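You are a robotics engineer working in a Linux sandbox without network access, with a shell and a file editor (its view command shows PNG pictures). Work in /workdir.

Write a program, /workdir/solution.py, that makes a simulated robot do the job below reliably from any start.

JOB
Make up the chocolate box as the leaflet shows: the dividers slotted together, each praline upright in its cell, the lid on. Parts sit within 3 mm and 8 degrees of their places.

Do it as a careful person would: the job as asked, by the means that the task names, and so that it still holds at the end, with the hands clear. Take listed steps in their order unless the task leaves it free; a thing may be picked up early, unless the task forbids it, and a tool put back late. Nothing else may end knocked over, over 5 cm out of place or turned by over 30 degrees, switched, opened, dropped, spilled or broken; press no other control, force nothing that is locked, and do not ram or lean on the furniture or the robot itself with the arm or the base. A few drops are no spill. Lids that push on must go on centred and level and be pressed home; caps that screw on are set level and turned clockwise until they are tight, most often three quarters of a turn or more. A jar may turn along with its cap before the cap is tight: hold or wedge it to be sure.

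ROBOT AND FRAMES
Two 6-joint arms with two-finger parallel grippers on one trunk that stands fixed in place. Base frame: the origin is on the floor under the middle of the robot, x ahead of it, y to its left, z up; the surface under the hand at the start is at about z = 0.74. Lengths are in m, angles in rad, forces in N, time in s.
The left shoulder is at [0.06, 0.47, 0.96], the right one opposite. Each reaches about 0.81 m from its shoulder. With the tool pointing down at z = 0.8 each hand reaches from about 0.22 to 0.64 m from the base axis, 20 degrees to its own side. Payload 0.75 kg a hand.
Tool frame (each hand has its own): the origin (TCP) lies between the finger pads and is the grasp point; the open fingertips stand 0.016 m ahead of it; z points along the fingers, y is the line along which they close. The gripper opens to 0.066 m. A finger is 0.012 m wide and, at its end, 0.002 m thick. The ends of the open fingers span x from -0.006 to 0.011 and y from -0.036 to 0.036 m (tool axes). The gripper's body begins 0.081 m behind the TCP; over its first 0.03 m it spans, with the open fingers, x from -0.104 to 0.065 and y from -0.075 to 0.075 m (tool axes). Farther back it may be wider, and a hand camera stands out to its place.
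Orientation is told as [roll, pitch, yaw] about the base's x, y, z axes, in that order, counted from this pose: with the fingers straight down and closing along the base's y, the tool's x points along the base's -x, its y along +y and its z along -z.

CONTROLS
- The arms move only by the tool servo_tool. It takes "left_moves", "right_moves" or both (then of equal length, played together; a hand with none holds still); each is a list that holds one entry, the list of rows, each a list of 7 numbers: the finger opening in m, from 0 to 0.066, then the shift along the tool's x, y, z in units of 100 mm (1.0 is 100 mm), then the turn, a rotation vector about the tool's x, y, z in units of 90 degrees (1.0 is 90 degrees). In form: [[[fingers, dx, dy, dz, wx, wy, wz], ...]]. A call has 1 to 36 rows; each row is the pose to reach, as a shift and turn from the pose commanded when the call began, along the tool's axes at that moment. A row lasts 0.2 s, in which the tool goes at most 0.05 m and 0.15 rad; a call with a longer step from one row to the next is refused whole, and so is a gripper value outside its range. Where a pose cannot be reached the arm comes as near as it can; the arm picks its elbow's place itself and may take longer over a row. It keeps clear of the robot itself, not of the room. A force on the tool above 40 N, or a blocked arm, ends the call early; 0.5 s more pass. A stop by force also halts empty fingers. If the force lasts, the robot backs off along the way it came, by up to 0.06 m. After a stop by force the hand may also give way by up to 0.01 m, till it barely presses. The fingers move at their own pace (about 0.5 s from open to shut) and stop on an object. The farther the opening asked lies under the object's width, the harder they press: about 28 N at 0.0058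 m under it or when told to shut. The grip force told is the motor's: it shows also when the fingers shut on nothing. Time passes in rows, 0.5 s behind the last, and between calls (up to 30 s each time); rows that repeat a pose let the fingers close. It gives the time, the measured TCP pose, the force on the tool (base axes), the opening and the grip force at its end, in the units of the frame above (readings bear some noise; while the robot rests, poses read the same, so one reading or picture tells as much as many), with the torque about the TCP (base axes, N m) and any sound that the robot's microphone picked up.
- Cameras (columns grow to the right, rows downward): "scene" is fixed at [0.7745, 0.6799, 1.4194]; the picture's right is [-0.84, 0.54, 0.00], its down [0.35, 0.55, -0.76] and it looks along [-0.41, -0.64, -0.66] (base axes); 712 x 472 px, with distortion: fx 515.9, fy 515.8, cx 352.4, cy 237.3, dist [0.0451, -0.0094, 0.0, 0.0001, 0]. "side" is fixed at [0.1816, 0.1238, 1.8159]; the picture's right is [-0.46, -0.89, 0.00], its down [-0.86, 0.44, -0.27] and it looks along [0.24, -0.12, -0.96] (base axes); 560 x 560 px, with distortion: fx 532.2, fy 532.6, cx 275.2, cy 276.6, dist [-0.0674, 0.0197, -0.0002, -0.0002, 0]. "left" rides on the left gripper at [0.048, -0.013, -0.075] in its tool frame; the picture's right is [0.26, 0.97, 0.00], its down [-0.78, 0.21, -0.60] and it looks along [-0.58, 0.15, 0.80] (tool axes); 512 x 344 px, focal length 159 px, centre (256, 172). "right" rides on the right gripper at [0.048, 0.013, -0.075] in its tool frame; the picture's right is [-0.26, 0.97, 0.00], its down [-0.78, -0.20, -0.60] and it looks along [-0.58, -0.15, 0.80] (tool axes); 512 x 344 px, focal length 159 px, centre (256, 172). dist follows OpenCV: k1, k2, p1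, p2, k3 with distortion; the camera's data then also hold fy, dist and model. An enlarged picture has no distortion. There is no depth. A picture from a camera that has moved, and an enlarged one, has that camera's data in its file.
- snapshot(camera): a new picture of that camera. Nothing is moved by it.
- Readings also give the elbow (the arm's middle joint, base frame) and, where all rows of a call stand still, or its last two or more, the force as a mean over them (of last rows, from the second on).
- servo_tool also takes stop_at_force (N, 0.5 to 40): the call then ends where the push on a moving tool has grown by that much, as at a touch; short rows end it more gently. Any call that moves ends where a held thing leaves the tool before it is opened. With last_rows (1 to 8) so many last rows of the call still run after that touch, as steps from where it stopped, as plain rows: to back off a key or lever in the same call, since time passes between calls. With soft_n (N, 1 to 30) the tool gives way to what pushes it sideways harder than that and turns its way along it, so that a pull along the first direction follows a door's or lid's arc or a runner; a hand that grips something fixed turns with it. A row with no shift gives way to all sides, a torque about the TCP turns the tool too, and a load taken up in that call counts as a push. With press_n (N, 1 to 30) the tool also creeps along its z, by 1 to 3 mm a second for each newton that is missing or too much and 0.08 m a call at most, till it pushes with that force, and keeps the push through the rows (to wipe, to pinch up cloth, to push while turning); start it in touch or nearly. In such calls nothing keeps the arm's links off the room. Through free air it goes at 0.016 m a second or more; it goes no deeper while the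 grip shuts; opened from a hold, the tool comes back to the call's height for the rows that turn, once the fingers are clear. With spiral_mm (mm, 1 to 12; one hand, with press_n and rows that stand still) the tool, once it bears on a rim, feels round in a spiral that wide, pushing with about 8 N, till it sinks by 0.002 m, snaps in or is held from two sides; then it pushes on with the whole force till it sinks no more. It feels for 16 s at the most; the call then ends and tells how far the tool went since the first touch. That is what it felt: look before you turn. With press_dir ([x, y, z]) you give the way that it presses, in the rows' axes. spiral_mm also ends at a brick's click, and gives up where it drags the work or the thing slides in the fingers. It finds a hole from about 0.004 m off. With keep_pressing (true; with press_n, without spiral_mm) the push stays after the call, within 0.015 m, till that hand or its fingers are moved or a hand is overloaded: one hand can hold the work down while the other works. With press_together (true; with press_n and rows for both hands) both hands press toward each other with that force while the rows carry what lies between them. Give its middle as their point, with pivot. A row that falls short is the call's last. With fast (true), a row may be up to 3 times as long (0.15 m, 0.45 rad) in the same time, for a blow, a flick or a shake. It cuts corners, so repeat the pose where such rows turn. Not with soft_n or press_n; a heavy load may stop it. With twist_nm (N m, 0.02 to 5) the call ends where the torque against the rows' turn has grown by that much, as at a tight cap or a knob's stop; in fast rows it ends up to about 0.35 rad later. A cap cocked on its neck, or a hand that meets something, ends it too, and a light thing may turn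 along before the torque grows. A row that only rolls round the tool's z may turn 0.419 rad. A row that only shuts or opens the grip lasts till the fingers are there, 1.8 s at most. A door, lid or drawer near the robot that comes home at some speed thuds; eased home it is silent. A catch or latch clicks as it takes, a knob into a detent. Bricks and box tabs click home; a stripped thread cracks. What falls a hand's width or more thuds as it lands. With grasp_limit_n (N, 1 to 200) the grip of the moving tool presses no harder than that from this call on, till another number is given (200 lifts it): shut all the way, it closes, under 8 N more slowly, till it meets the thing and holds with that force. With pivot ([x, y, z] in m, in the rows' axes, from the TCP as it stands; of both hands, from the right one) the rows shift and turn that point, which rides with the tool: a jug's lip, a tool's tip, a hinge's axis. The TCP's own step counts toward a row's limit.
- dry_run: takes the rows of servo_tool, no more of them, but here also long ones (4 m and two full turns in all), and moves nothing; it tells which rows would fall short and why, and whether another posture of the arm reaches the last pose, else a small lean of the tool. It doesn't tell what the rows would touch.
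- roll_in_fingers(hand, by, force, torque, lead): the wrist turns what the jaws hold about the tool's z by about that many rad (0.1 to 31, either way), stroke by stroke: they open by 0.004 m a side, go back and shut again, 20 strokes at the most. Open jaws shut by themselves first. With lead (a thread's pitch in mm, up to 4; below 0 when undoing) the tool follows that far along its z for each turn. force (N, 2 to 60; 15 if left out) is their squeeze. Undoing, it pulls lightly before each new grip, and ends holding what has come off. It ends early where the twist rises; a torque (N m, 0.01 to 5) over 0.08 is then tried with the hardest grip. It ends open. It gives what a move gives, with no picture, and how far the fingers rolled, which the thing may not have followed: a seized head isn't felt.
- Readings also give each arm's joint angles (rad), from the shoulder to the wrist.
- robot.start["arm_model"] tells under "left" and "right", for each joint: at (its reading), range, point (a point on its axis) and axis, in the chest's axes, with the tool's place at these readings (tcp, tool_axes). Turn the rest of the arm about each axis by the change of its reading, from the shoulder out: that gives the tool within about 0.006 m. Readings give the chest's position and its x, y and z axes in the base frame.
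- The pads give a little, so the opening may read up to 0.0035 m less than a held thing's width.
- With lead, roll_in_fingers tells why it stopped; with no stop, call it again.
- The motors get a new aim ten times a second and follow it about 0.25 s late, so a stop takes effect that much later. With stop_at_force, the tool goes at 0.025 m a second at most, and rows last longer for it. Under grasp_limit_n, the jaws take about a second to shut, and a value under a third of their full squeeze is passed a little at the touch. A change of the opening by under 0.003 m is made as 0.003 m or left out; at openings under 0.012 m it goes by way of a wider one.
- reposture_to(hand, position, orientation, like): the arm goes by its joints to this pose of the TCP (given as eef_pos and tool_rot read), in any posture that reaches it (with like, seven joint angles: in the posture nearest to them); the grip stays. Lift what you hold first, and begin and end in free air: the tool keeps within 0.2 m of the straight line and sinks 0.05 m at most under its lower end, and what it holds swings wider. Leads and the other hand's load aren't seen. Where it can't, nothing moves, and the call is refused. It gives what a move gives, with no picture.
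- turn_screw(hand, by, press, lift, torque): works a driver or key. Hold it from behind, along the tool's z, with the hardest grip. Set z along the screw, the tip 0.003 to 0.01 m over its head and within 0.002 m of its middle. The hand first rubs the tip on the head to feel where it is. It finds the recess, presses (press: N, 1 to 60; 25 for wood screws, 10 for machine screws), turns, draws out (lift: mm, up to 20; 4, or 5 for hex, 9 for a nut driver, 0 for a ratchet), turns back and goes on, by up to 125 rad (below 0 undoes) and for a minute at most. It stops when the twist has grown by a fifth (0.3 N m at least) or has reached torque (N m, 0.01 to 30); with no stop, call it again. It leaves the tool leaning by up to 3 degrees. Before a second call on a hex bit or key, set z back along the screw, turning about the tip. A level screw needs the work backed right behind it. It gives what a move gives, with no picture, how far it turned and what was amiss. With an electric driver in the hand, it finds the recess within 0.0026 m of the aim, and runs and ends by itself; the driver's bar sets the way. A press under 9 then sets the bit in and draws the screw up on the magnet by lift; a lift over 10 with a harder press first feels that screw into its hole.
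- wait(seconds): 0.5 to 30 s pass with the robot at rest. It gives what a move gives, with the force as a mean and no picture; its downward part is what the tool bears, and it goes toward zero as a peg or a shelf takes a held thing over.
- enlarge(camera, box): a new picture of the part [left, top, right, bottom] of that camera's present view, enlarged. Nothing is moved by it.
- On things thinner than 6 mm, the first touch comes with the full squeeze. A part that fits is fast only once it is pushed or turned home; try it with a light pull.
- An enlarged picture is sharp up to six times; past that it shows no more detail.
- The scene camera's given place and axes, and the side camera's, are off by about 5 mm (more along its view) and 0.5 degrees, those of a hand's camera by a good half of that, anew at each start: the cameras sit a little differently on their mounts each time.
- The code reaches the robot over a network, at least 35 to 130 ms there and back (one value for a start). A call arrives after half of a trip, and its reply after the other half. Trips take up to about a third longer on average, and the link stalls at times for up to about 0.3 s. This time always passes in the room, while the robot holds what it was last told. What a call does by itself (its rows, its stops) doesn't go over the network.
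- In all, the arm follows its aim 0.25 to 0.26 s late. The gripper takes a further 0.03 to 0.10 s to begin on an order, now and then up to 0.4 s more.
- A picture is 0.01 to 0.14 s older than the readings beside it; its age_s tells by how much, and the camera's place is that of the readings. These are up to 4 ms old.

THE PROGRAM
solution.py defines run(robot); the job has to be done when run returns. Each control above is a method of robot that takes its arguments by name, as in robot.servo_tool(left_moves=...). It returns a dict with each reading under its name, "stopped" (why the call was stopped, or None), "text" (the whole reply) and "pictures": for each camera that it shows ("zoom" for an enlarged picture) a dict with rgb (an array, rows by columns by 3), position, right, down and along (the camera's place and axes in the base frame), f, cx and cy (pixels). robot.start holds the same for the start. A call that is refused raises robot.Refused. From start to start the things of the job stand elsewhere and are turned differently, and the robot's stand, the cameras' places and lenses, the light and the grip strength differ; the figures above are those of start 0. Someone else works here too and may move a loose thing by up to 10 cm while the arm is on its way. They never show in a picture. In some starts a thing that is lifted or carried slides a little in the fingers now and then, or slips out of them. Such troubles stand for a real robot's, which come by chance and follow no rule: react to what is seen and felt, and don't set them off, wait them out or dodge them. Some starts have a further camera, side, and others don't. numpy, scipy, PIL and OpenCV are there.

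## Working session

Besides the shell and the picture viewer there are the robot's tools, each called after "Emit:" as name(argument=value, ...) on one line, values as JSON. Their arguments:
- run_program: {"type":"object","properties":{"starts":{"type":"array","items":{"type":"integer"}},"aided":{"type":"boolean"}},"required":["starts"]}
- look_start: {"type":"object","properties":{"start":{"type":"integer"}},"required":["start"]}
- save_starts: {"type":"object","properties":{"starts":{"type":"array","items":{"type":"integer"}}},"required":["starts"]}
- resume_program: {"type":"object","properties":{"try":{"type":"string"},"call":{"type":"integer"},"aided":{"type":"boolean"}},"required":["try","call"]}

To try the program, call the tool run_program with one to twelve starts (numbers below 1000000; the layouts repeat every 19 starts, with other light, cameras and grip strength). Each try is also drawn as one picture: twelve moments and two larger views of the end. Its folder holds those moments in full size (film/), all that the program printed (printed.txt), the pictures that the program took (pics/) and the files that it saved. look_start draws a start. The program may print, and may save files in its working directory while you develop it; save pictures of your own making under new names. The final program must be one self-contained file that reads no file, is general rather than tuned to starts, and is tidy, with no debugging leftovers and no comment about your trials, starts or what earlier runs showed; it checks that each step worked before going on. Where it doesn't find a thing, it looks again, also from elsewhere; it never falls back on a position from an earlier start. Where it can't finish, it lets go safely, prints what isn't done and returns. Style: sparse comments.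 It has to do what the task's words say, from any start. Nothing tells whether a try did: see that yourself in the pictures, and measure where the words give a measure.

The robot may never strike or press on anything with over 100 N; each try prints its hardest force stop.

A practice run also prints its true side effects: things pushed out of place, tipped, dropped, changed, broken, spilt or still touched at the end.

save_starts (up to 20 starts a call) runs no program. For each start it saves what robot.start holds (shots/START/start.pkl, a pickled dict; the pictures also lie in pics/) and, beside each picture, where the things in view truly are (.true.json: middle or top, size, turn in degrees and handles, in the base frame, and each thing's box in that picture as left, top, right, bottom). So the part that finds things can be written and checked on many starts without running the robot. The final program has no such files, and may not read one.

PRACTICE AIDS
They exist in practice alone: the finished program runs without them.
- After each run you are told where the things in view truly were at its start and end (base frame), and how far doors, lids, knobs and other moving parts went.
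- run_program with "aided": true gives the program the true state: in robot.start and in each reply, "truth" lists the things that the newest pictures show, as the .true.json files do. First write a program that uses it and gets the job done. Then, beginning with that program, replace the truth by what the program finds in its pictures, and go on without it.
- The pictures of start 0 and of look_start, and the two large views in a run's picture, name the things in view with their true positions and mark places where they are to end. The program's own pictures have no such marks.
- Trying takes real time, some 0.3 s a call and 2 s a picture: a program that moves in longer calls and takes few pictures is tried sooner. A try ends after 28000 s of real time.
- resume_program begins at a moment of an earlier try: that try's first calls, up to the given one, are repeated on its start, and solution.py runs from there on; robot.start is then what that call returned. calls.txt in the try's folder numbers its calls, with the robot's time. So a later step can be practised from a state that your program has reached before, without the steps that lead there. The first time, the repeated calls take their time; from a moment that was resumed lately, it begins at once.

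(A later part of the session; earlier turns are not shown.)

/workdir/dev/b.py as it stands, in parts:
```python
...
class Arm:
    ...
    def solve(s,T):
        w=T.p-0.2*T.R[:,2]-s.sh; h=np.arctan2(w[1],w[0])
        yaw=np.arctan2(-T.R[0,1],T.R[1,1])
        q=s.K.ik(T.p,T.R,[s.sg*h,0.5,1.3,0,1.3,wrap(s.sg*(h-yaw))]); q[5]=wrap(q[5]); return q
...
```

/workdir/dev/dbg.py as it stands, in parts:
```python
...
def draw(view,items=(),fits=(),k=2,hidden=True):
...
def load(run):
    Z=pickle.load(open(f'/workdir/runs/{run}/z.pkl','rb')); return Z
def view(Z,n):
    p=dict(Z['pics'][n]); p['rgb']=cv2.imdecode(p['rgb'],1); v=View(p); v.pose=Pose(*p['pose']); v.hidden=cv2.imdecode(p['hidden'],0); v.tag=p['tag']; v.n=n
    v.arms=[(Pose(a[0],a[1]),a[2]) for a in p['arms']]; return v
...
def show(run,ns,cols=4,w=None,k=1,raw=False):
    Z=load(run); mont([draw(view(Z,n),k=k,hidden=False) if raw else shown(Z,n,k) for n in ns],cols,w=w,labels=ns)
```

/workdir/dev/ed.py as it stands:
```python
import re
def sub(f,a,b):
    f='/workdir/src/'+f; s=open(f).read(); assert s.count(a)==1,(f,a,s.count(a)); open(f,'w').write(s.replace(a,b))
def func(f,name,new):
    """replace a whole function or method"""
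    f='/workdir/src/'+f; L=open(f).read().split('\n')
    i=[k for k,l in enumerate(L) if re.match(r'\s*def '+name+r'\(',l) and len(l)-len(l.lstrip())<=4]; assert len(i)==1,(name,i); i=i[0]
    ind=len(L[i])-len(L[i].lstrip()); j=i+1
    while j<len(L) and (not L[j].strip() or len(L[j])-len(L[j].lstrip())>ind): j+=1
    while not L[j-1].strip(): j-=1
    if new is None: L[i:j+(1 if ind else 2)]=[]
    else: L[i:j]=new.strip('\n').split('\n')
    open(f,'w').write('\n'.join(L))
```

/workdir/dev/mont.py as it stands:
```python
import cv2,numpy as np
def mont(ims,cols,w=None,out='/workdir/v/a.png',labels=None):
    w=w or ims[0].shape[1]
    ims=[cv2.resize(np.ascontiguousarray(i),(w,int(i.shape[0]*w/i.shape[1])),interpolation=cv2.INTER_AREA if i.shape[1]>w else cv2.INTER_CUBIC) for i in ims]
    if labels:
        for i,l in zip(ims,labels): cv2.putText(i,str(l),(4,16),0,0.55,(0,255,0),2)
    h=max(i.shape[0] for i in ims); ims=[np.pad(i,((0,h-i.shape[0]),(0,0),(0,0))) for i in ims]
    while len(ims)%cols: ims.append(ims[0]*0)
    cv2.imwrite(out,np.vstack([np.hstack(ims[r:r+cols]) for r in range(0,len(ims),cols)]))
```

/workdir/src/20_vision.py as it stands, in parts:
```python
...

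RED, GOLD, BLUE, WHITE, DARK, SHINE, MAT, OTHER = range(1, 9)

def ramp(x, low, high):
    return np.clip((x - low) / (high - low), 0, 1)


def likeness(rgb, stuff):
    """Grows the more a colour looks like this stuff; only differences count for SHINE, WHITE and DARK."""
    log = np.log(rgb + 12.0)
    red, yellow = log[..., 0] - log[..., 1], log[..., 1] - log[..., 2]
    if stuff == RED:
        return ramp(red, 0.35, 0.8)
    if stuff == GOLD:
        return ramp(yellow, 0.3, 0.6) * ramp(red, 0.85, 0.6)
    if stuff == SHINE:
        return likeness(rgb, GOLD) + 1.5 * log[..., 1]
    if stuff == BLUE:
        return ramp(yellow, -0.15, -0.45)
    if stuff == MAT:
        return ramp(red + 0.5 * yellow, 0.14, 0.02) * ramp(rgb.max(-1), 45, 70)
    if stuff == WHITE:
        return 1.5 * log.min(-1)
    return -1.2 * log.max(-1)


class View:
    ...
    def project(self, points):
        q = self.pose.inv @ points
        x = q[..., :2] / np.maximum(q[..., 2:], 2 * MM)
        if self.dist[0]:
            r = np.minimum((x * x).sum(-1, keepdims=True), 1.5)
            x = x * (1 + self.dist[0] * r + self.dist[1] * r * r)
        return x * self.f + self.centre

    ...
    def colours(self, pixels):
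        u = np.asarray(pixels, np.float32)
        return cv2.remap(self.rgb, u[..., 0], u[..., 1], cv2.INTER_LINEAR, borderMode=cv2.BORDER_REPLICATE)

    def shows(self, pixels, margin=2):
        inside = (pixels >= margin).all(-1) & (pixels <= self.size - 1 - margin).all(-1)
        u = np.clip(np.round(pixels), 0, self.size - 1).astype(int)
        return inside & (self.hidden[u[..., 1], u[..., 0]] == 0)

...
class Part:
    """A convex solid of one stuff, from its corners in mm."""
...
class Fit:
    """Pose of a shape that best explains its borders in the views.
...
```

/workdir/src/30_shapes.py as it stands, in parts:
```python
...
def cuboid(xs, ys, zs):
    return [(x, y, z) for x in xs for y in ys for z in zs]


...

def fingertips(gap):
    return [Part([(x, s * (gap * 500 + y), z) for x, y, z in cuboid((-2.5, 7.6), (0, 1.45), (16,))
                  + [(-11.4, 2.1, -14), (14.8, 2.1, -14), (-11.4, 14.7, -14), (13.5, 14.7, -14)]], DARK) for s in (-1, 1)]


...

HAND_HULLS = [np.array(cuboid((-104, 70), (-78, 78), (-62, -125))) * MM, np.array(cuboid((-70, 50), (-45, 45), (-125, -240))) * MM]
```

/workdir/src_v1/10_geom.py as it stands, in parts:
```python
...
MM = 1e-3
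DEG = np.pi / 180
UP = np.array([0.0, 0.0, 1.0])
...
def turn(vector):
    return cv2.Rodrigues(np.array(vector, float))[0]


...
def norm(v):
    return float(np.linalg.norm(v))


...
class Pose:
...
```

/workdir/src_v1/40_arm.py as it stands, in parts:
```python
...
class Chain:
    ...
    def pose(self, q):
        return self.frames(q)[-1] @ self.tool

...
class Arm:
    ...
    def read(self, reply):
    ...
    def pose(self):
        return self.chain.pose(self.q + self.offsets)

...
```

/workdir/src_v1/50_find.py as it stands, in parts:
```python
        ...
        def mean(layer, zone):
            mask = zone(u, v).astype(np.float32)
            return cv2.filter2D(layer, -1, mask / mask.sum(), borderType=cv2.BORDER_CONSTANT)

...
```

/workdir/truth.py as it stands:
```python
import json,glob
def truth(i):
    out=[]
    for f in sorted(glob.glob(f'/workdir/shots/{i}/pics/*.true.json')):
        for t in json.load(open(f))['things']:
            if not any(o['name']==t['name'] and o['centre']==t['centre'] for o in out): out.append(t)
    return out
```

View /workdir/v/a.png

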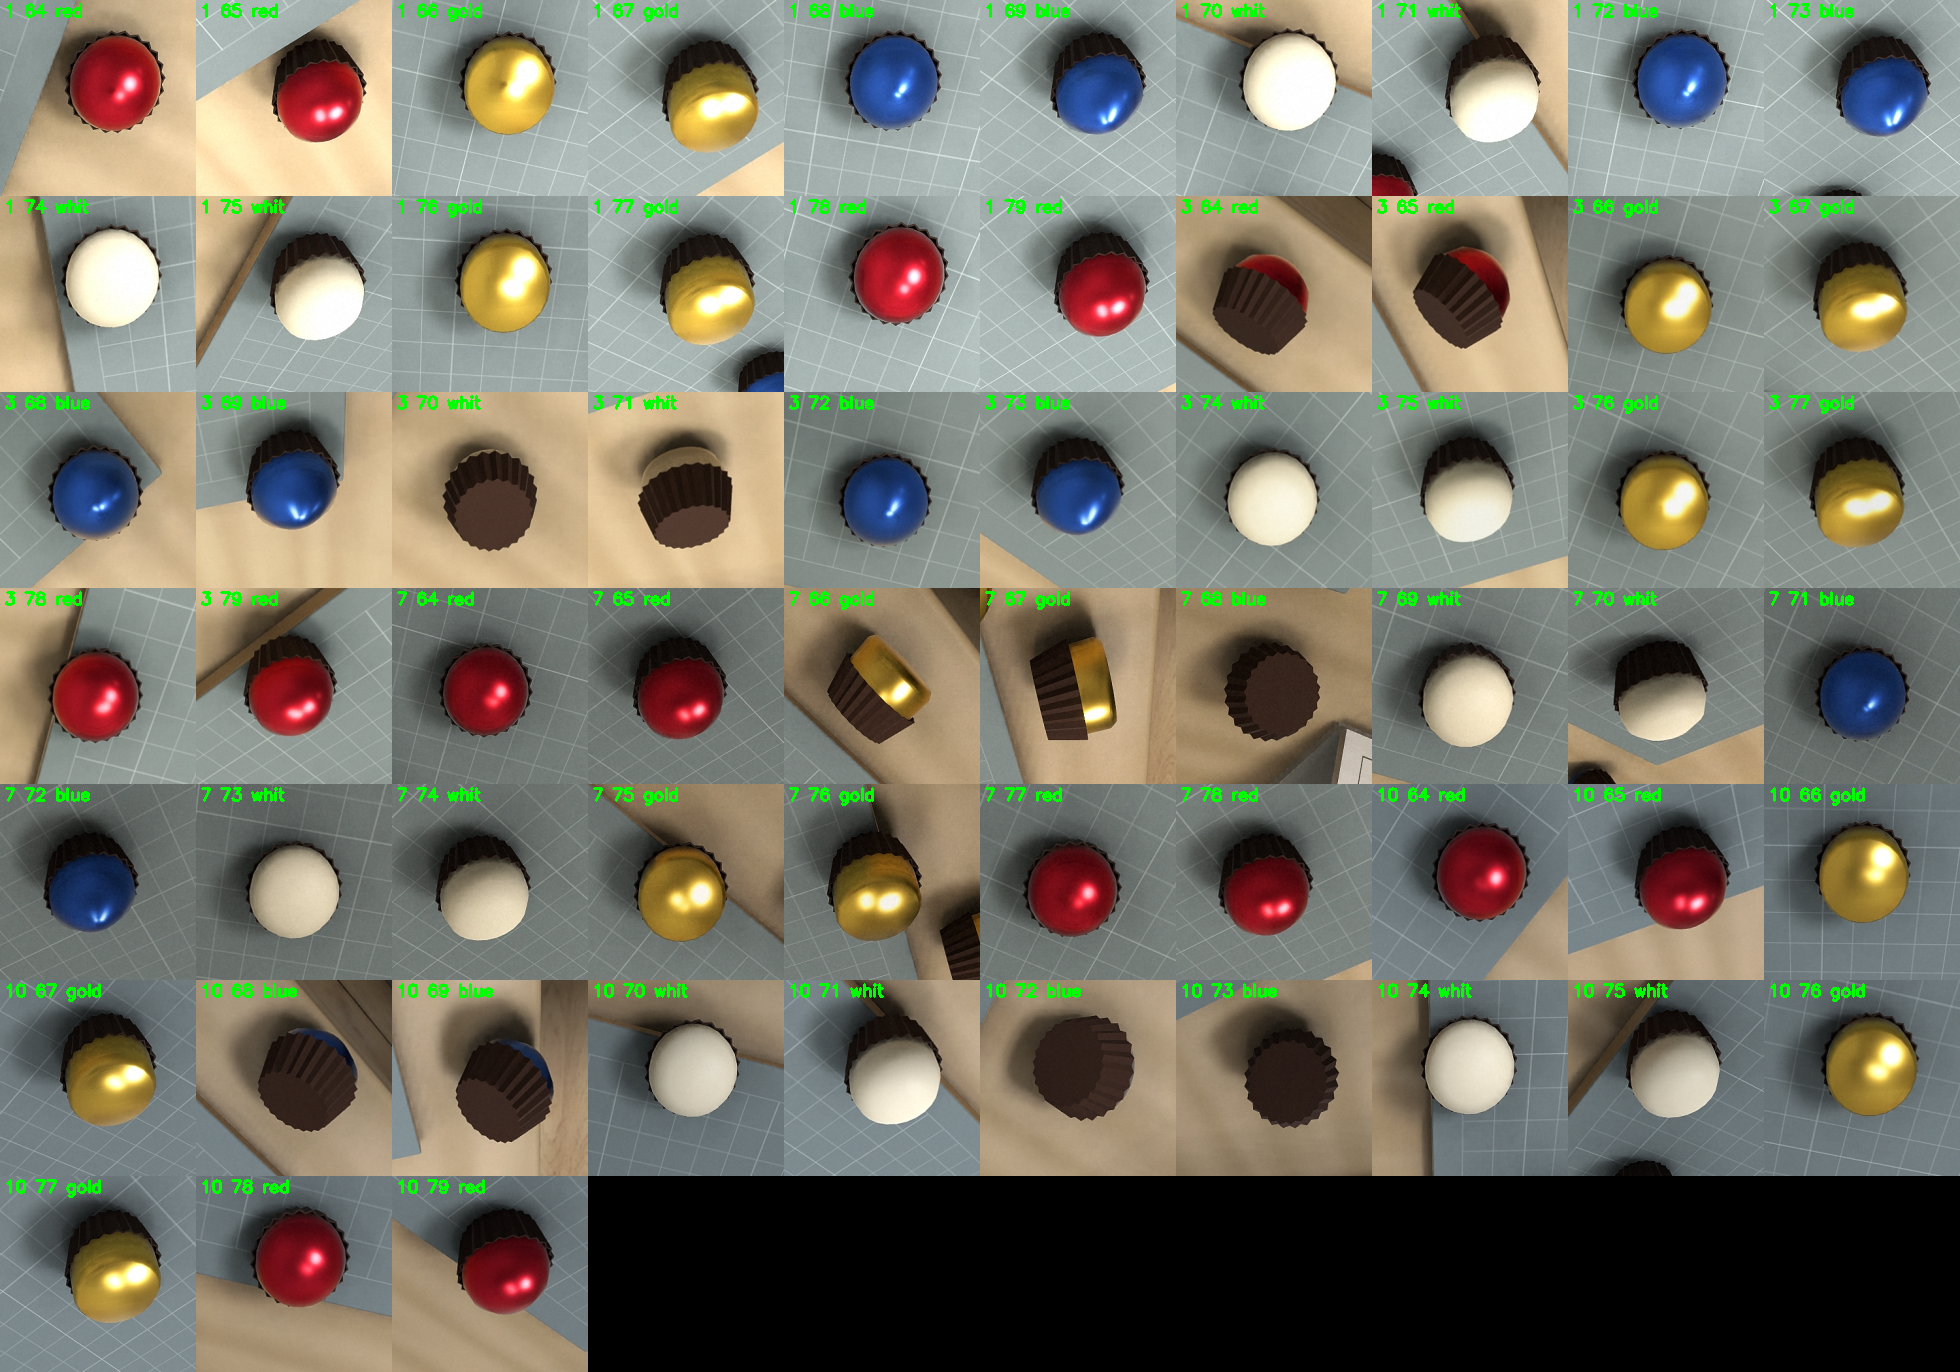

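```bash
cd /workdir/dev; python3 - <<'E'
from ed import *
sub('20_vision.py',"RED, GOLD, BLUE, WHITE, DARK, SHINE, MAT, OTHER = range(1, 9)","RED, GOLD, BLUE, WHITE, DARK, SHINE, MAT, CUP, OTHER = range(1, 10)")
sub('20_vision.py',"""    if stuff == WHITE:
""","""    if stuff == CUP:
        brown = np.maximum(ramp(red - 0.8 * yellow, 0.02, 0.14), ramp(rgb.max(-1), 32, 20))
        return brown * ramp(red, 0.85, 0.6) * ramp(yellow, -0.2, -0.08) * ramp(rgb.max(-1), 125, 95)
    if stuff == WHITE:
""")
sub('30_shapes.py','''

def fingertips(gap):''','''

def lathe(profile, stuff):
    angles = np.arange(18) * 20 * DEG
    return Part([(r * np.cos(a), r * np.sin(a), z) for r, z in profile for a in angles], stuff)


# A praline's origin is the middle of its cup's rim.
CUP_HEIGHT = 12 * MM
DOMES = {RED: [(11.8, 0), (11.3, 2.8), (9.3, 5.8), (5.5, 8.2), (1, 9)],
         GOLD: [(11.7, 0), (11.5, 6), (10.5, 7.6), (7, 8.2)],
         BLUE: [(11.8, 0), (10.9, 3), (8.2, 6.5), (4.5, 9.3), (0.8, 11)],
         WHITE: [(11.8, 0), (11.5, 3), (9.8, 6), (6, 8.3), (1, 9)]}
PRALINE = {colour: [lathe([(9.6, -12), (12.7, 0)], CUP), lathe(dome, colour)] for colour, dome in DOMES.items()}


def fingertips(gap):''')
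E
cat > ../src/55_pralines_seen.py <<'E'
def along_axis(p, axis):
    """A pose with this z axis."""
    spin = np.cross(UP, axis)
    return Pose(p, turn(spin / (norm(spin) + 1e-9) * np.arccos(np.clip(axis[2], -1, 1))) if axis[2] > -0.9999 else turn([np.pi, 0, 0]))


def directions(count):
    z, angle = np.linspace(1, -1, count), np.arange(count) * 2.39996
    return np.c_[np.sqrt(1 - z * z) * np.cos(angle), np.sqrt(1 - z * z) * np.sin(angle), z]


class Patch:
    """The part of a view around a point, seen straight on, rated for cup and for each dome."""

    SIDE, GRAIN = 84, 0.7 * MM

    def __init__(self, view, point):
        self.eye, distance = view.pose.p, norm(point - view.pose.p)
        self.pose = along_axis(self.eye, (point - self.eye) / distance)
        self.f = distance / self.GRAIN
        u = (np.arange(2 * self.SIDE) - self.SIDE + 0.5) / 2 / self.f
        pixels = view.project(self.pose @ (np.dstack([*np.meshgrid(u, u), np.ones((len(u), len(u)))]) * distance))
        rgb, shown = view.colours(pixels), view.shows(pixels)
        pale = likeness(rgb, WHITE)
        ground = np.percentile(pale[shown & (np.hypot(*np.meshgrid(u, u)) * distance > 0.02)], 70) if shown.mean() > 0.5 else 9
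        maps = {stuff: likeness(rgb, stuff) for stuff in (CUP, RED, GOLD, BLUE)}
        coloured = np.maximum.reduce(list(maps.values()))
        maps[WHITE] = 0.35 * (1 - coloured) + 0.65 * ramp(pale - ground, 0.1, 0.3) * (1 - coloured)
        for stuff in (RED, GOLD, BLUE):
            maps[stuff] = np.maximum(maps[stuff], 0.5 * ramp(rgb.max(-1), 215, 245) * ramp(pale - ground, 0.1, 0.3))
        self.maps = {stuff: cv2.resize(((2 * like - 1) * shown).astype(np.float32), (self.SIDE,) * 2, interpolation=cv2.INTER_AREA)
                     for stuff, like in maps.items()}

    def masks(self, colour, pose):
        """Where the cup and the dome would show."""
        cup, dome = masks = np.zeros((2, self.SIDE, self.SIDE), np.uint8)
        for mask, part in zip(masks, PRALINE[colour]):
            q = self.pose.inv @ (pose @ part.corners)
            pixels = q[:, :2] / q[:, 2:] * self.f + (self.SIDE - 1) / 2
            cv2.fillConvexPoly(mask, cv2.convexHull(np.round(pixels * 8).astype(np.int32)), 1, cv2.LINE_8, 3)
        if (self.eye - pose.p) @ pose.R[:, 2] > 0:
            return cup > dome, dome > 0
        return cup > 0, dome > cup

    def score(self, colour, pose):
        cup, dome = self.masks(colour, pose)
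        return (self.maps[CUP][cup].sum() + self.maps[colour][dome].sum()) * (self.GRAIN / (12.3 * MM)) ** 2 / np.pi

    def match(self, colour, pose):
        """Best score with the praline shifted across the view, and the ray to it there."""
        edge = self.SIDE // 2 - 24
        scores = sum(cv2.matchTemplate(self.maps[stuff], mask[edge:-edge, edge:-edge].astype(np.float32), cv2.TM_CCORR)
                     for stuff, mask in zip((CUP, colour), self.masks(colour, pose)))
        _, best, _, at = cv2.minMaxLoc(scores)
        return best, self.pose.R @ np.r_[(np.array(at) - edge) / self.f, 1]


def nearest_point(eyes, rays, guess):
    """Where the rays meet, leaning on the guess's height."""
    rows = [np.eye(3) - np.outer(ray, ray) / (ray @ ray) for ray in rays]
    prior = np.diag([1e-6, 1e-6, 0.02])
    return np.linalg.solve(sum(rows) + prior, sum(row @ eye for row, eye in zip(rows, eyes)) + prior @ guess)


class Praline:
    """Colour and pose of the praline near a point; quality tells whether there is one."""

    def __init__(self, views, point, colours=tuple(DOMES), axes=directions(120), height=5 * MM, others=()):
        patches, found = [Patch(view, point) for view in views], []
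        for colour in colours:
            for axis in axes:
                scores, rays = zip(*[patch.match(colour, along_axis(point, axis)) for patch in patches])
                found.append((sum(scores), colour, axis, rays))
        found.sort(key=lambda each: -each[0])
        self.quality = -9
        for _, colour, axis, rays in found[:4]:
            guess = along_axis(nearest_point([patch.eye for patch in patches], rays, point), axis)
            fit = Fit(views, PRALINE[colour], guess, [CUP, colour], (height, height, height, 0.2, 0.2, 1e-3), (2.5, 1.5, 1), 2 * MM, others)
            quality = np.mean([patch.score(colour, fit.pose) for patch in patches])
            if quality > self.quality:
                self.quality, self.colour, self.pose, self.fit = quality, colour, fit.pose, fit


E
cat > p1.py <<'E'
from dbg import *
IM=[];lab=[]
runs=sys.argv[1].split(',')
for r in runs:
    st=int(r.split('start')[1]); Z=load(r); T=[t for t in truth(st%19) if 'praline' in t['name']]
    ns=[n for n,p in enumerate(Z['pics']) if 'praline' in p['tag'][0]]
    V=[view(Z,n) for n in ns]; groups={}
    for v in V:
        k=min(range(len(T)),key=lambda k:norm(v.project(np.array(T[k]['centre']))-v.size/2)); groups.setdefault(k,[]).append(v)
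    for k,vs in groups.items():
        t0=time.time(); c=np.array(T[k]['centre']); P=Praline(vs,np.r_[c[:2]+np.random.randn(2)*.003,.754])
        mid=P.pose@[0,0,-.0015]
        print(st,T[k]['name'][:5],'rgbw'[P.colour-1],'q%.2f sh%.2f'%(P.quality,P.fit.share),'tilt %3.0f'%(P.pose.tilt/DEG),'z %.1f'%(P.pose.p[2]*1e3),((mid-c)*1e3).round(1),'%.1fs'%(time.time()-t0))
        for v in vs:
            m=v.project(P.pose.p).astype(int); im=draw(v,[(PRALINE[P.colour],P.pose)],[P.fit],k=1,hidden=False)
            im=cv2.getRectSubPix(im,(220,220),(float(m[0]),float(m[1]))); IM.append(im); lab.append(f'{st} {v.n}')
mont(IM,9,w=220,labels=lab)
E
python3 p1.py 008_start3,008_start7,008_start10
```

```text
3 red p r q0.78 sh0.42 tilt 119 z 750.9 [ 2.3 -1.2  0.6] 1.0s
3 gold  g q0.76 sh0.41 tilt   6 z 756.0 [ 2.2  0.1 -1.5] 1.1s
3 blue  b q0.68 sh0.49 tilt   5 z 756.8 [ 1.7 -0.7 -1.7] 1.2s
3 white w q0.70 sh0.39 tilt 176 z 749.4 [1.8 0.7 0.8] 1.2s
3 blue  b q0.75 sh0.43 tilt   5 z 755.4 [ 2.6  1.3 -3.1] 1.0s
3 white w q0.57 sh0.32 tilt   3 z 756.7 [ 1.9 -0.1 -0.8] 1.1s
3 gold  g q0.82 sh0.40 tilt   4 z 757.2 [ 2.3 -1.3 -0.3] 1.2s
3 red p r q0.78 sh0.51 tilt  12 z 758.0 [ 2.7 -1.1  0.6] 1.2s
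7 red p r q0.94 sh0.55 tilt  13 z 758.8 [ 2.1 -1.1  1.3] 1.3s
7 gold  g q0.70 sh0.45 tilt  91 z 754.2 [ 2.3 -1.8  2.3] 1.2s
7 blue  r q0.90 sh0.83 tilt 140 z 758.5 [-5.5 -6.5  9.6] 0.6s
7 white w q0.59 sh0.37 tilt   8 z 759.3 [ 0.4 -2.   1.8] 1.2s
7 blue  b q0.80 sh0.44 tilt  10 z 759.0 [ 2.4 -0.8  0.5] 1.2s
7 white w q0.62 sh0.40 tilt   5 z 758.3 [ 1.2 -1.2  0.8] 1.2s
7 gold  g q0.93 sh0.50 tilt   5 z 757.8 [ 2.  -1.9  0.3] 1.2s
7 red p r q0.97 sh0.56 tilt  10 z 757.8 [ 2.9 -1.2  0.3] 1.2s
10 red p r q0.98 sh0.50 tilt   8 z 757.4 [-3.6  0.1 -0.1] 1.2s
10 gold  g q0.89 sh0.40 tilt   4 z 756.8 [-3.8 -1.3 -0.6] 1.2s
10 blue  b q0.92 sh0.57 tilt 136 z 753.2 [-3.8 -0.2  4.3] 1.2s
10 white w q0.64 sh0.34 tilt   2 z 756.9 [-3.9 -0.7 -0.6] 1.2s
10 blue  r q1.03 sh0.40 tilt 146 z 753.2 [-3.9 -2.7  4.4] 1.2s
10 white w q0.73 sh0.40 tilt  16 z 759.0 [-5.2 -1.   1.5] 1.2s
10 gold  g q0.90 sh0.43 tilt   5 z 757.9 [-4.8 -1.   0.4] 1.2s
10 red p r q0.96 sh0.47 tilt  10 z 757.7 [-4.  -1.1  0.2] 1.2s
```

View /workdir/v/a.png

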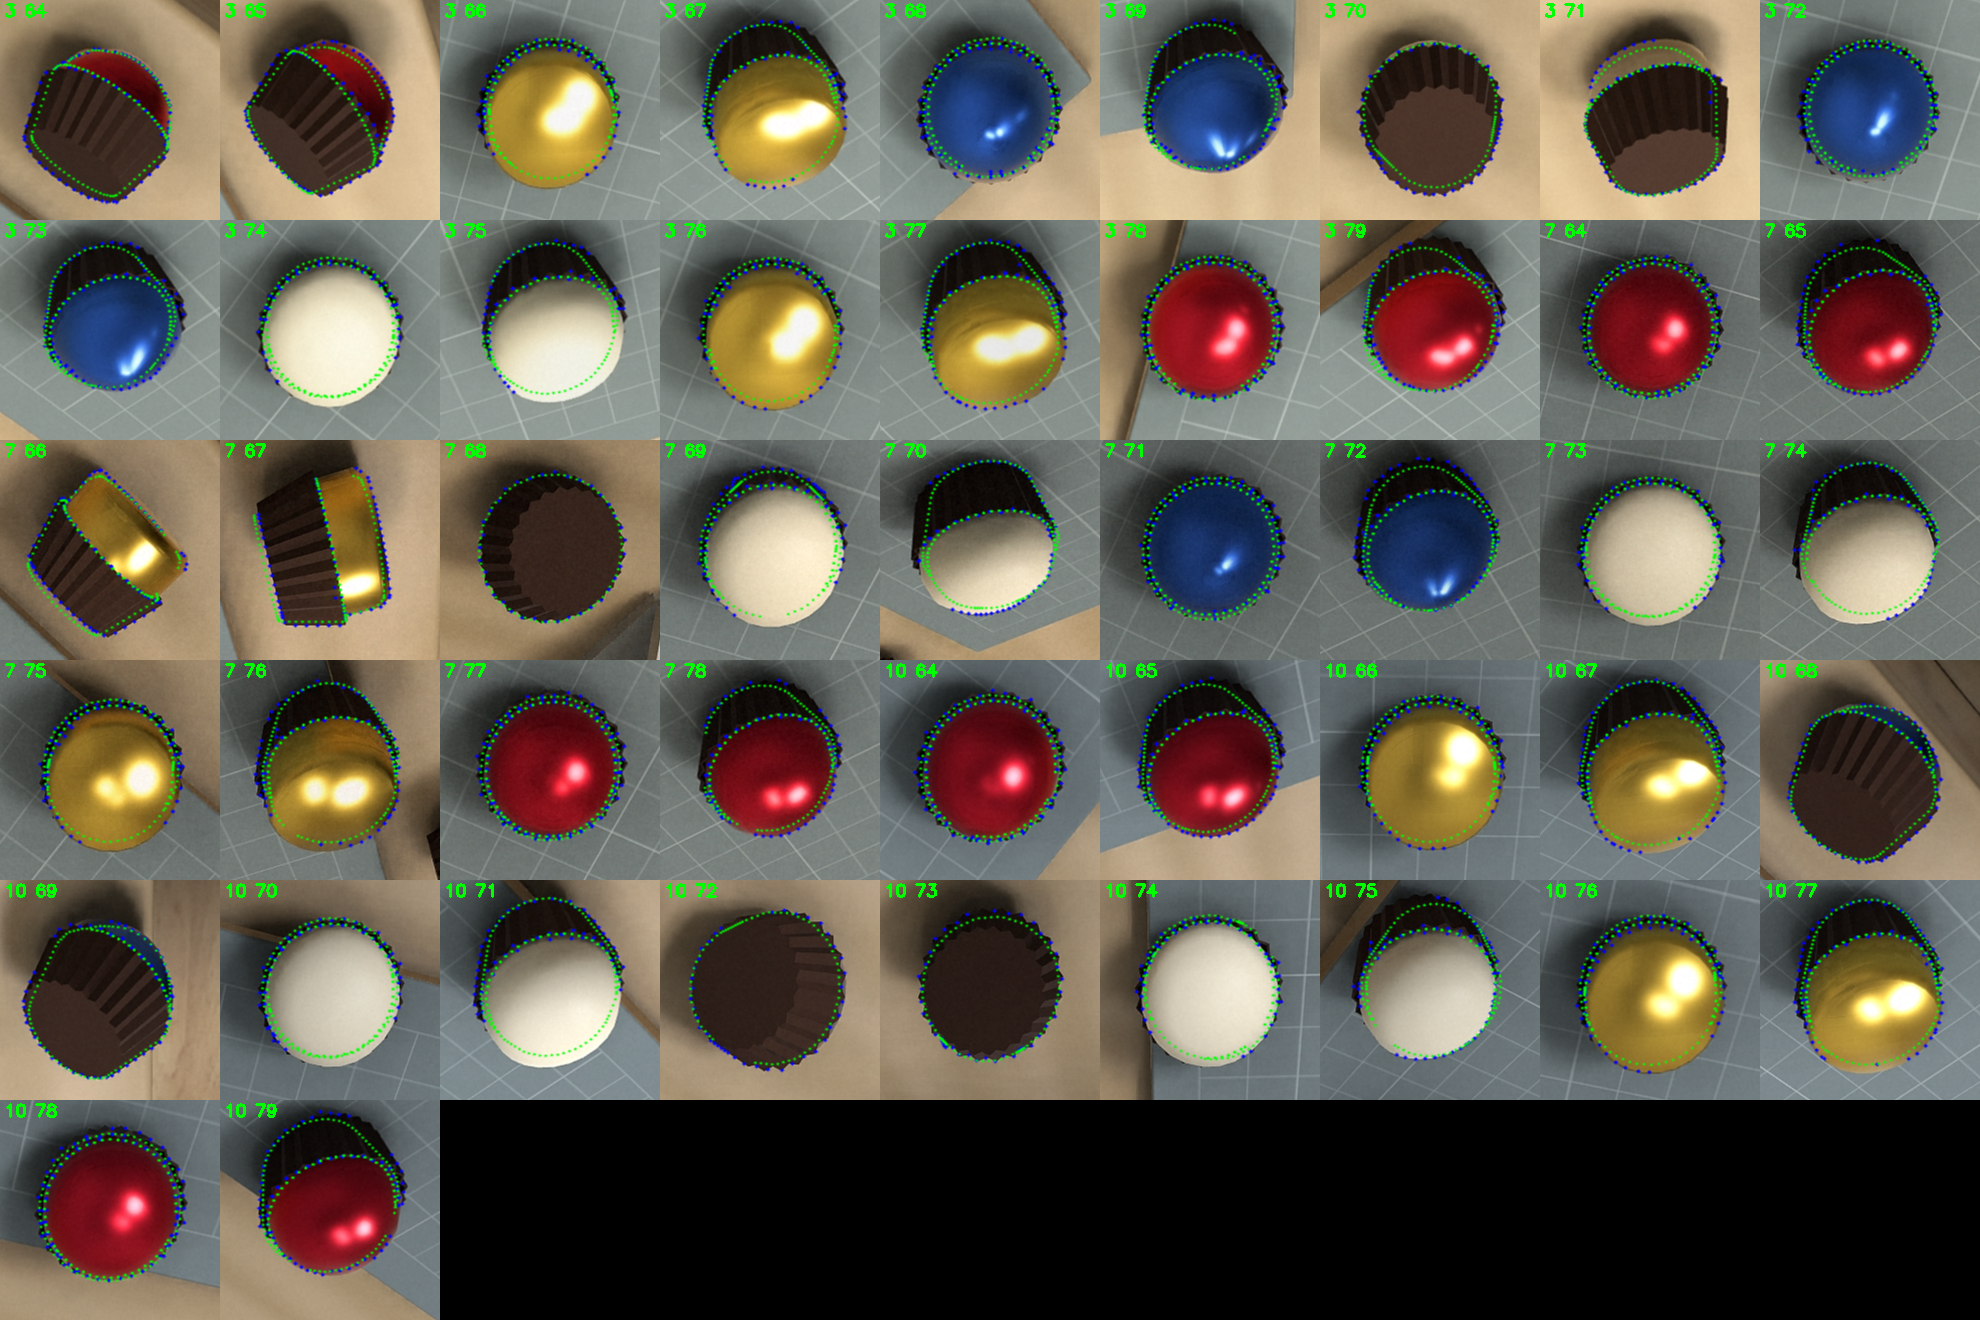

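```bash
cd /workdir/dev; cat > p2.py <<'E'
from dbg import *
import os
D=[]
for r in ['008_start1','008_start3','008_start7','008_start10']+[f'009_start{s}' for s in (19,21,23,24,25,27,30,31)]:
    st=int(r.split('start')[1]); Z=load(r); T=[t for t in truth(st%19) if 'praline' in t['name']]
    V=[view(Z,n) for n,p in enumerate(Z['pics']) if 'praline' in p['tag'][0]]; groups={}
    for v in V:
        k=min(range(len(T)),key=lambda k:norm(v.project(np.array(T[k]['centre']))-v.size/2)); groups.setdefault(k,[]).append(v)
    for k,vs in groups.items():
        D.append((st,T[k],vs))
print(len(D)); print(D[0][1])
COL={'red':RED,'gold':GOLD,'blue':BLUE,'white':WHITE}
use=[]
for st,t,vs in D:
    c=np.array(t['centre']); col=COL[t['name'].split()[0]]
    if len(vs)<2 or c[2]<0.7555: continue
    P=Praline(vs,np.r_[c[:2],.757],[col],[UP])
    if P.pose.tilt<17*DEG: use.append((col,vs,Pose(P.pose.p)))
print(len(use))
def prof(x,col):
    i=[RED,GOLD,BLUE,WHITE].index(col); R,H,n,m=x[3+4*i:7+4*i]
    z=H*np.sin(np.linspace(0,1,25)*np.pi/2); return np.c_[R*np.maximum(1-(z/H)**n,0)**(1/m),z]
x=np.array([9.8,13,12.5]+[12,9,2.3,2.3, 12,8.3,5,5, 12,11,1.8,1.8, 12,9,4,4],float)
for it in range(4):
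    M=[]
    for j,(col,vs,pose) in enumerate(use):
        sh=[lathe([(x[0],-x[2]),(x[1],0)],CUP),lathe([(max(r,.3),z) for r,z in prof(x,col)[::3]],col)]
        f=Fit(vs,sh,pose,[CUP,col],(.003,.003,.003,1e-4,1e-4,1e-4),(2,1.5),1.5*MM); use[j]=(col,vs,f.pose)
        for k,(v,pts,e,n) in enumerate(f.marks):
            cup=(pts[:,2]<-1e-4)|(np.hypot(pts[:,0],pts[:,1])>(x[1]-.35)*MM)
            M.append((j,col,v.pose.p,v.rays(e),cup))
    def res(y):
        out=[]
        for j,col,eye,rays,cup in M:
            o=use[j][2].p+y[19+3*j:22+3*j]*MM
            for sel,pr in ((cup,np.array([(y[0]+(y[1]-y[0])*k,-y[2]*(1-k)) for k in np.linspace(0,1,3)])),(~cup,prof(y,col))):
                t=(o[2]+pr[None,:,1]*MM-eye[2])/rays[sel][:,2:3]
                q=eye[:2]+t[...,None]*rays[sel][:,None,:2]-o[:2]
                out.append((np.linalg.norm(q,axis=-1)/MM-pr[None,:,0]).min(1))
        return np.concatenate(out)
    from scipy.sparse import lil_matrix
    rows=np.concatenate([[j]*len(cup) for j,_,_,_,cup in M]); S=lil_matrix((len(rows),19+3*len(use))); S[:,:19]=1
    for j in range(len(use)): S[np.flatnonzero(rows==j)[:,None],19+3*j+np.arange(3)]=1
    r=least_squares(res,np.r_[x,np.zeros(3*len(use))],loss='cauchy',f_scale=.3,jac_sparsity=S,max_nfev=15); x=r.x[:19]
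    for j in range(len(use)): use[j]=(use[j][0],use[j][1],use[j][2]+r.x[19+3*j:22+3*j]*MM)
    print(x.round(2),np.median(abs(r.fun)).round(2),np.median([u[2].p[2] for u in use]).round(4))
for col in (RED,GOLD,BLUE,WHITE): print(col,prof(x,col)[[0,4,8,12,16,20,24]].round(1).tolist())
E
timeout 550 python3 p2.py
```

```text
96
{'name': 'red praline', 'centre': [0.489, -0.145, 0.75], 'size': [0.026, 0.026, 0.021], 'yaw': 105.0, 'tilt': 0, 'foot_top_z': [0.74, 0.761]}
76
[10.5  13.11 11.3  11.94  9.32  2.59  2.73 12.23  9.67  5.65  5.29 12.22 11.02  1.73  1.69 12.28  9.08  4.23  4.01] 0.27 0.7576
[10.8  13.22 10.57 11.9   9.49  2.71  2.86 12.24 10.01  5.87  5.42 12.2  11.11  1.73  1.76 12.27  9.11  4.2   4.  ] 0.23 0.7574
[10.94 13.25 10.23 11.9   9.69  2.79  3.02 12.23 10.29  6.03  5.48 12.2  11.21  1.7   1.84 12.28  9.21  4.2   4.03] 0.22 0.7572
[10.93 13.25 10.12 11.88  9.84  2.83  3.12 12.2  10.39  6.11  5.51 12.19 11.26  1.7   1.86 12.28  9.29  4.21  4.05] 0.21 0.7571
1 [[11.9, 0.0], [11.8, 2.5], [11.3, 4.9], [10.2, 7.0], [8.4, 8.5], [5.6, 9.5], [0.0, 9.8]]
2 [[12.2, 0.0], [12.2, 2.7], [12.2, 5.2], [11.9, 7.3], [11.1, 9.0], [9.0, 10.0], [0.0, 10.4]]
3 [[12.2, 0.0], [11.5, 2.9], [10.0, 5.6], [7.9, 8.0], [5.4, 9.8], [2.6, 10.9], [0.0, 11.3]]
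4 [[12.3, 0.0], [12.3, 2.4], [12.1, 4.6], [11.5, 6.6], [10.1, 8.0], [7.5, 9.0], [0.0, 9.3]]
```

```bash
cd /workdir/dev; python3 - <<'E'
from ed import *
s=open('../src/30_shapes.py').read()
i=s.index('CUP_HEIGHT ='); j=s.index('def fingertips')
s=s[:i]+'''CUP_HEIGHT = 11 * MM
DOMES = {RED: [(11.9, 0), (11.7, 3.5), (10.3, 7), (7, 9.1), (2, 9.8)],
         GOLD: [(12.2, 0), (12.1, 6.5), (11.1, 8.9), (8.5, 10)],
         BLUE: [(12.2, 0), (11.5, 2.9), (9, 6.9), (5.4, 9.8), (1.3, 11.3)],
         WHITE: [(12.3, 0), (12.1, 4.6), (10.9, 7.4), (7.5, 9), (3, 9.3)]}
PRALINE = {colour: [lathe([(10.7, -10.7), (13.3, 0)], CUP), lathe(dome, colour)] for colour, dome in DOMES.items()}


'''+s[j:]
s=s.replace('''HAND_HULLS = [np.array(cuboid((-104, 70), (-78, 78), (-62, -125))) * MM, np.array(cuboid((-70, 50), (-45, 45), (-125, -240))) * MM]
''','''HAND_HULLS = [np.array(cuboid((-104, 70), (-78, 78), (-62, -125))) * MM, np.array(cuboid((-70, 50), (-45, 45), (-125, -240))) * MM]
HAND_POINTS = np.array(cuboid(range(-104, 70, 13), range(-78, 79, 13), (-81,)) + cuboid((30, 50, 70), range(-39, 40, 13), (-64,))) * MM


def finger_points(gap):
    """Points on the fingers' outer edges (m, tool axes)."""
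    return np.array([(x, s * (gap * 500 + y), 16 - h) for h in np.r_[0:20:0.5, 20:60:4] for s in (-1, 1)
                     for x in (-2.5 - 0.3 * h, 2.5, 7.6 + 0.24 * h) for y in (0, 1.45 + 0.44 * h)]) * MM
''')
open('../src/30_shapes.py','w').write(s)
E
python3 p1.py 008_start3,008_start7,008_start10,009_start24,009_start31 | awk '{printf "%s | ",$0; if(NR%2==0)print ""}' | sed 's/ [0-9.]*s |/ |/g; s/  */ /g'
```

```text
3 red p r q0.75 sh0.43 tilt 123 z 751.0 [ 3.1 -1. 0.8] | 3 gold g q0.77 sh0.43 tilt 6 z 755.8 [ 1.7 0.8 -1.7] | 
3 blue b q0.61 sh0.47 tilt 12 z 756.9 [ 1.5 -0.9 -1.6] | 3 white w q0.67 sh0.62 tilt 178 z 750.0 [1.4 1. 1.5] | 
3 blue b q0.72 sh0.49 tilt 3 z 755.5 [ 1.6 1.5 -3. ] | 3 white w q0.61 sh0.42 tilt 1 z 756.8 [ 1.3 -0. -0.7] | 
3 gold g q0.79 sh0.61 tilt 2 z 757.2 [ 1.7 -1. -0.3] | 3 red p r q0.76 sh0.54 tilt 3 z 756.5 [ 2. -0.6 -1. ] | 
7 red p r q0.95 sh0.82 tilt 3 z 757.1 [ 2.2 -0.7 -0.4] | 7 gold g q0.75 sh0.75 tilt 92 z 753.4 [ 2.7 -1.3 1.5] | 
7 blue r q0.87 sh0.84 tilt 123 z 753.5 [-1.7 -3.8 4.3] | 7 white w q0.69 sh0.63 tilt 1 z 757.5 [ 1.5 -1.2 0. ] | 
7 blue b q0.87 sh0.64 tilt 2 z 757.1 [ 2.6 -0.3 -1.4] | 7 white w q0.71 sh0.67 tilt 6 z 757.8 [ 2.1 -1.3 0.3] | 
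7 gold g q0.99 sh0.78 tilt 3 z 757.6 [ 2.8 -1.4 0.1] | 7 red p r q0.99 sh0.84 tilt 4 z 756.8 [ 2.6 -0.9 -0.7] | 
10 red p r q0.93 sh0.82 tilt 4 z 756.8 [-3.7 0.2 -0.7] | 10 gold g q0.95 sh0.68 tilt 1 z 756.8 [-3.6 -1. -0.7] | 
10 blue b q0.91 sh0.82 tilt 138 z 752.4 [-3.1 0.5 3.6] | 10 white w q0.75 sh0.79 tilt 2 z 756.9 [-3.4 -0.3 -0.6] | 
10 blue b q0.99 sh0.83 tilt 138 z 751.3 [-3.7 -1.7 2.4] | 10 white w q0.83 sh0.82 tilt 1 z 756.8 [-4.1 -1.5 -0.7] | 
10 gold g q0.91 sh0.75 tilt 1 z 757.4 [-4. -0.7 -0.1] | 10 red p r q0.97 sh0.78 tilt 4 z 756.7 [-4.3 -0.9 -0.8] | 
24 red p r q0.89 sh0.79 tilt 3 z 756.8 [-3.7 0.5 -0.7] | 24 gold g q0.88 sh0.49 tilt 4 z 757.2 [-3.5 -0.5 -0.3] | 
24 blue b q0.80 sh0.43 tilt 4 z 757.6 [-2.4 -0.5 -0.9] | 24 white r q1.03 sh0.81 tilt 127 z 751.5 [-1. -1.1 2.4] | 
24 blue b q0.82 sh0.59 tilt 4 z 758.3 [-5.7 -0.5 -0.2] | 24 white w q0.69 sh0.48 tilt 6 z 757.5 [-3.1 -1.4 0. ] | 
24 gold g q0.82 sh0.49 tilt 4 z 760.6 [-5.5 -2.6 3.1] | 24 red p r q0.86 sh0.73 tilt 4 z 759.2 [-5.3 -1.5 1.7] | 
31 red p r q0.92 sh0.71 tilt 4 z 754.6 [-4.9 -3.7 -2.8] | 31 gold g q0.99 sh0.97 tilt 92 z 750.9 [-4.9 -6.4 -1.1] | 
31 blue b q0.91 sh0.76 tilt 4 z 755.4 [-2.9 -6. -3.1] | 31 white w q0.64 sh0.81 tilt 130 z 749.9 [-8.1 -4.5 -1.2] | 
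31 blue b q0.87 sh0.54 tilt 4 z 755.4 [-3.4 -3.9 -3.1] | 31 white w q0.83 sh0.61 tilt 2 z 753.5 [-5.9 -5.5 -4. ] | 
31 gold g q0.97 sh0.63 tilt 3 z 754.4 [-7.1 -5.8 -3.1] | 31 red p r q0.93 sh0.68 tilt 5 z 754.6 [-3.4 -5.8 -2.9] | 
```

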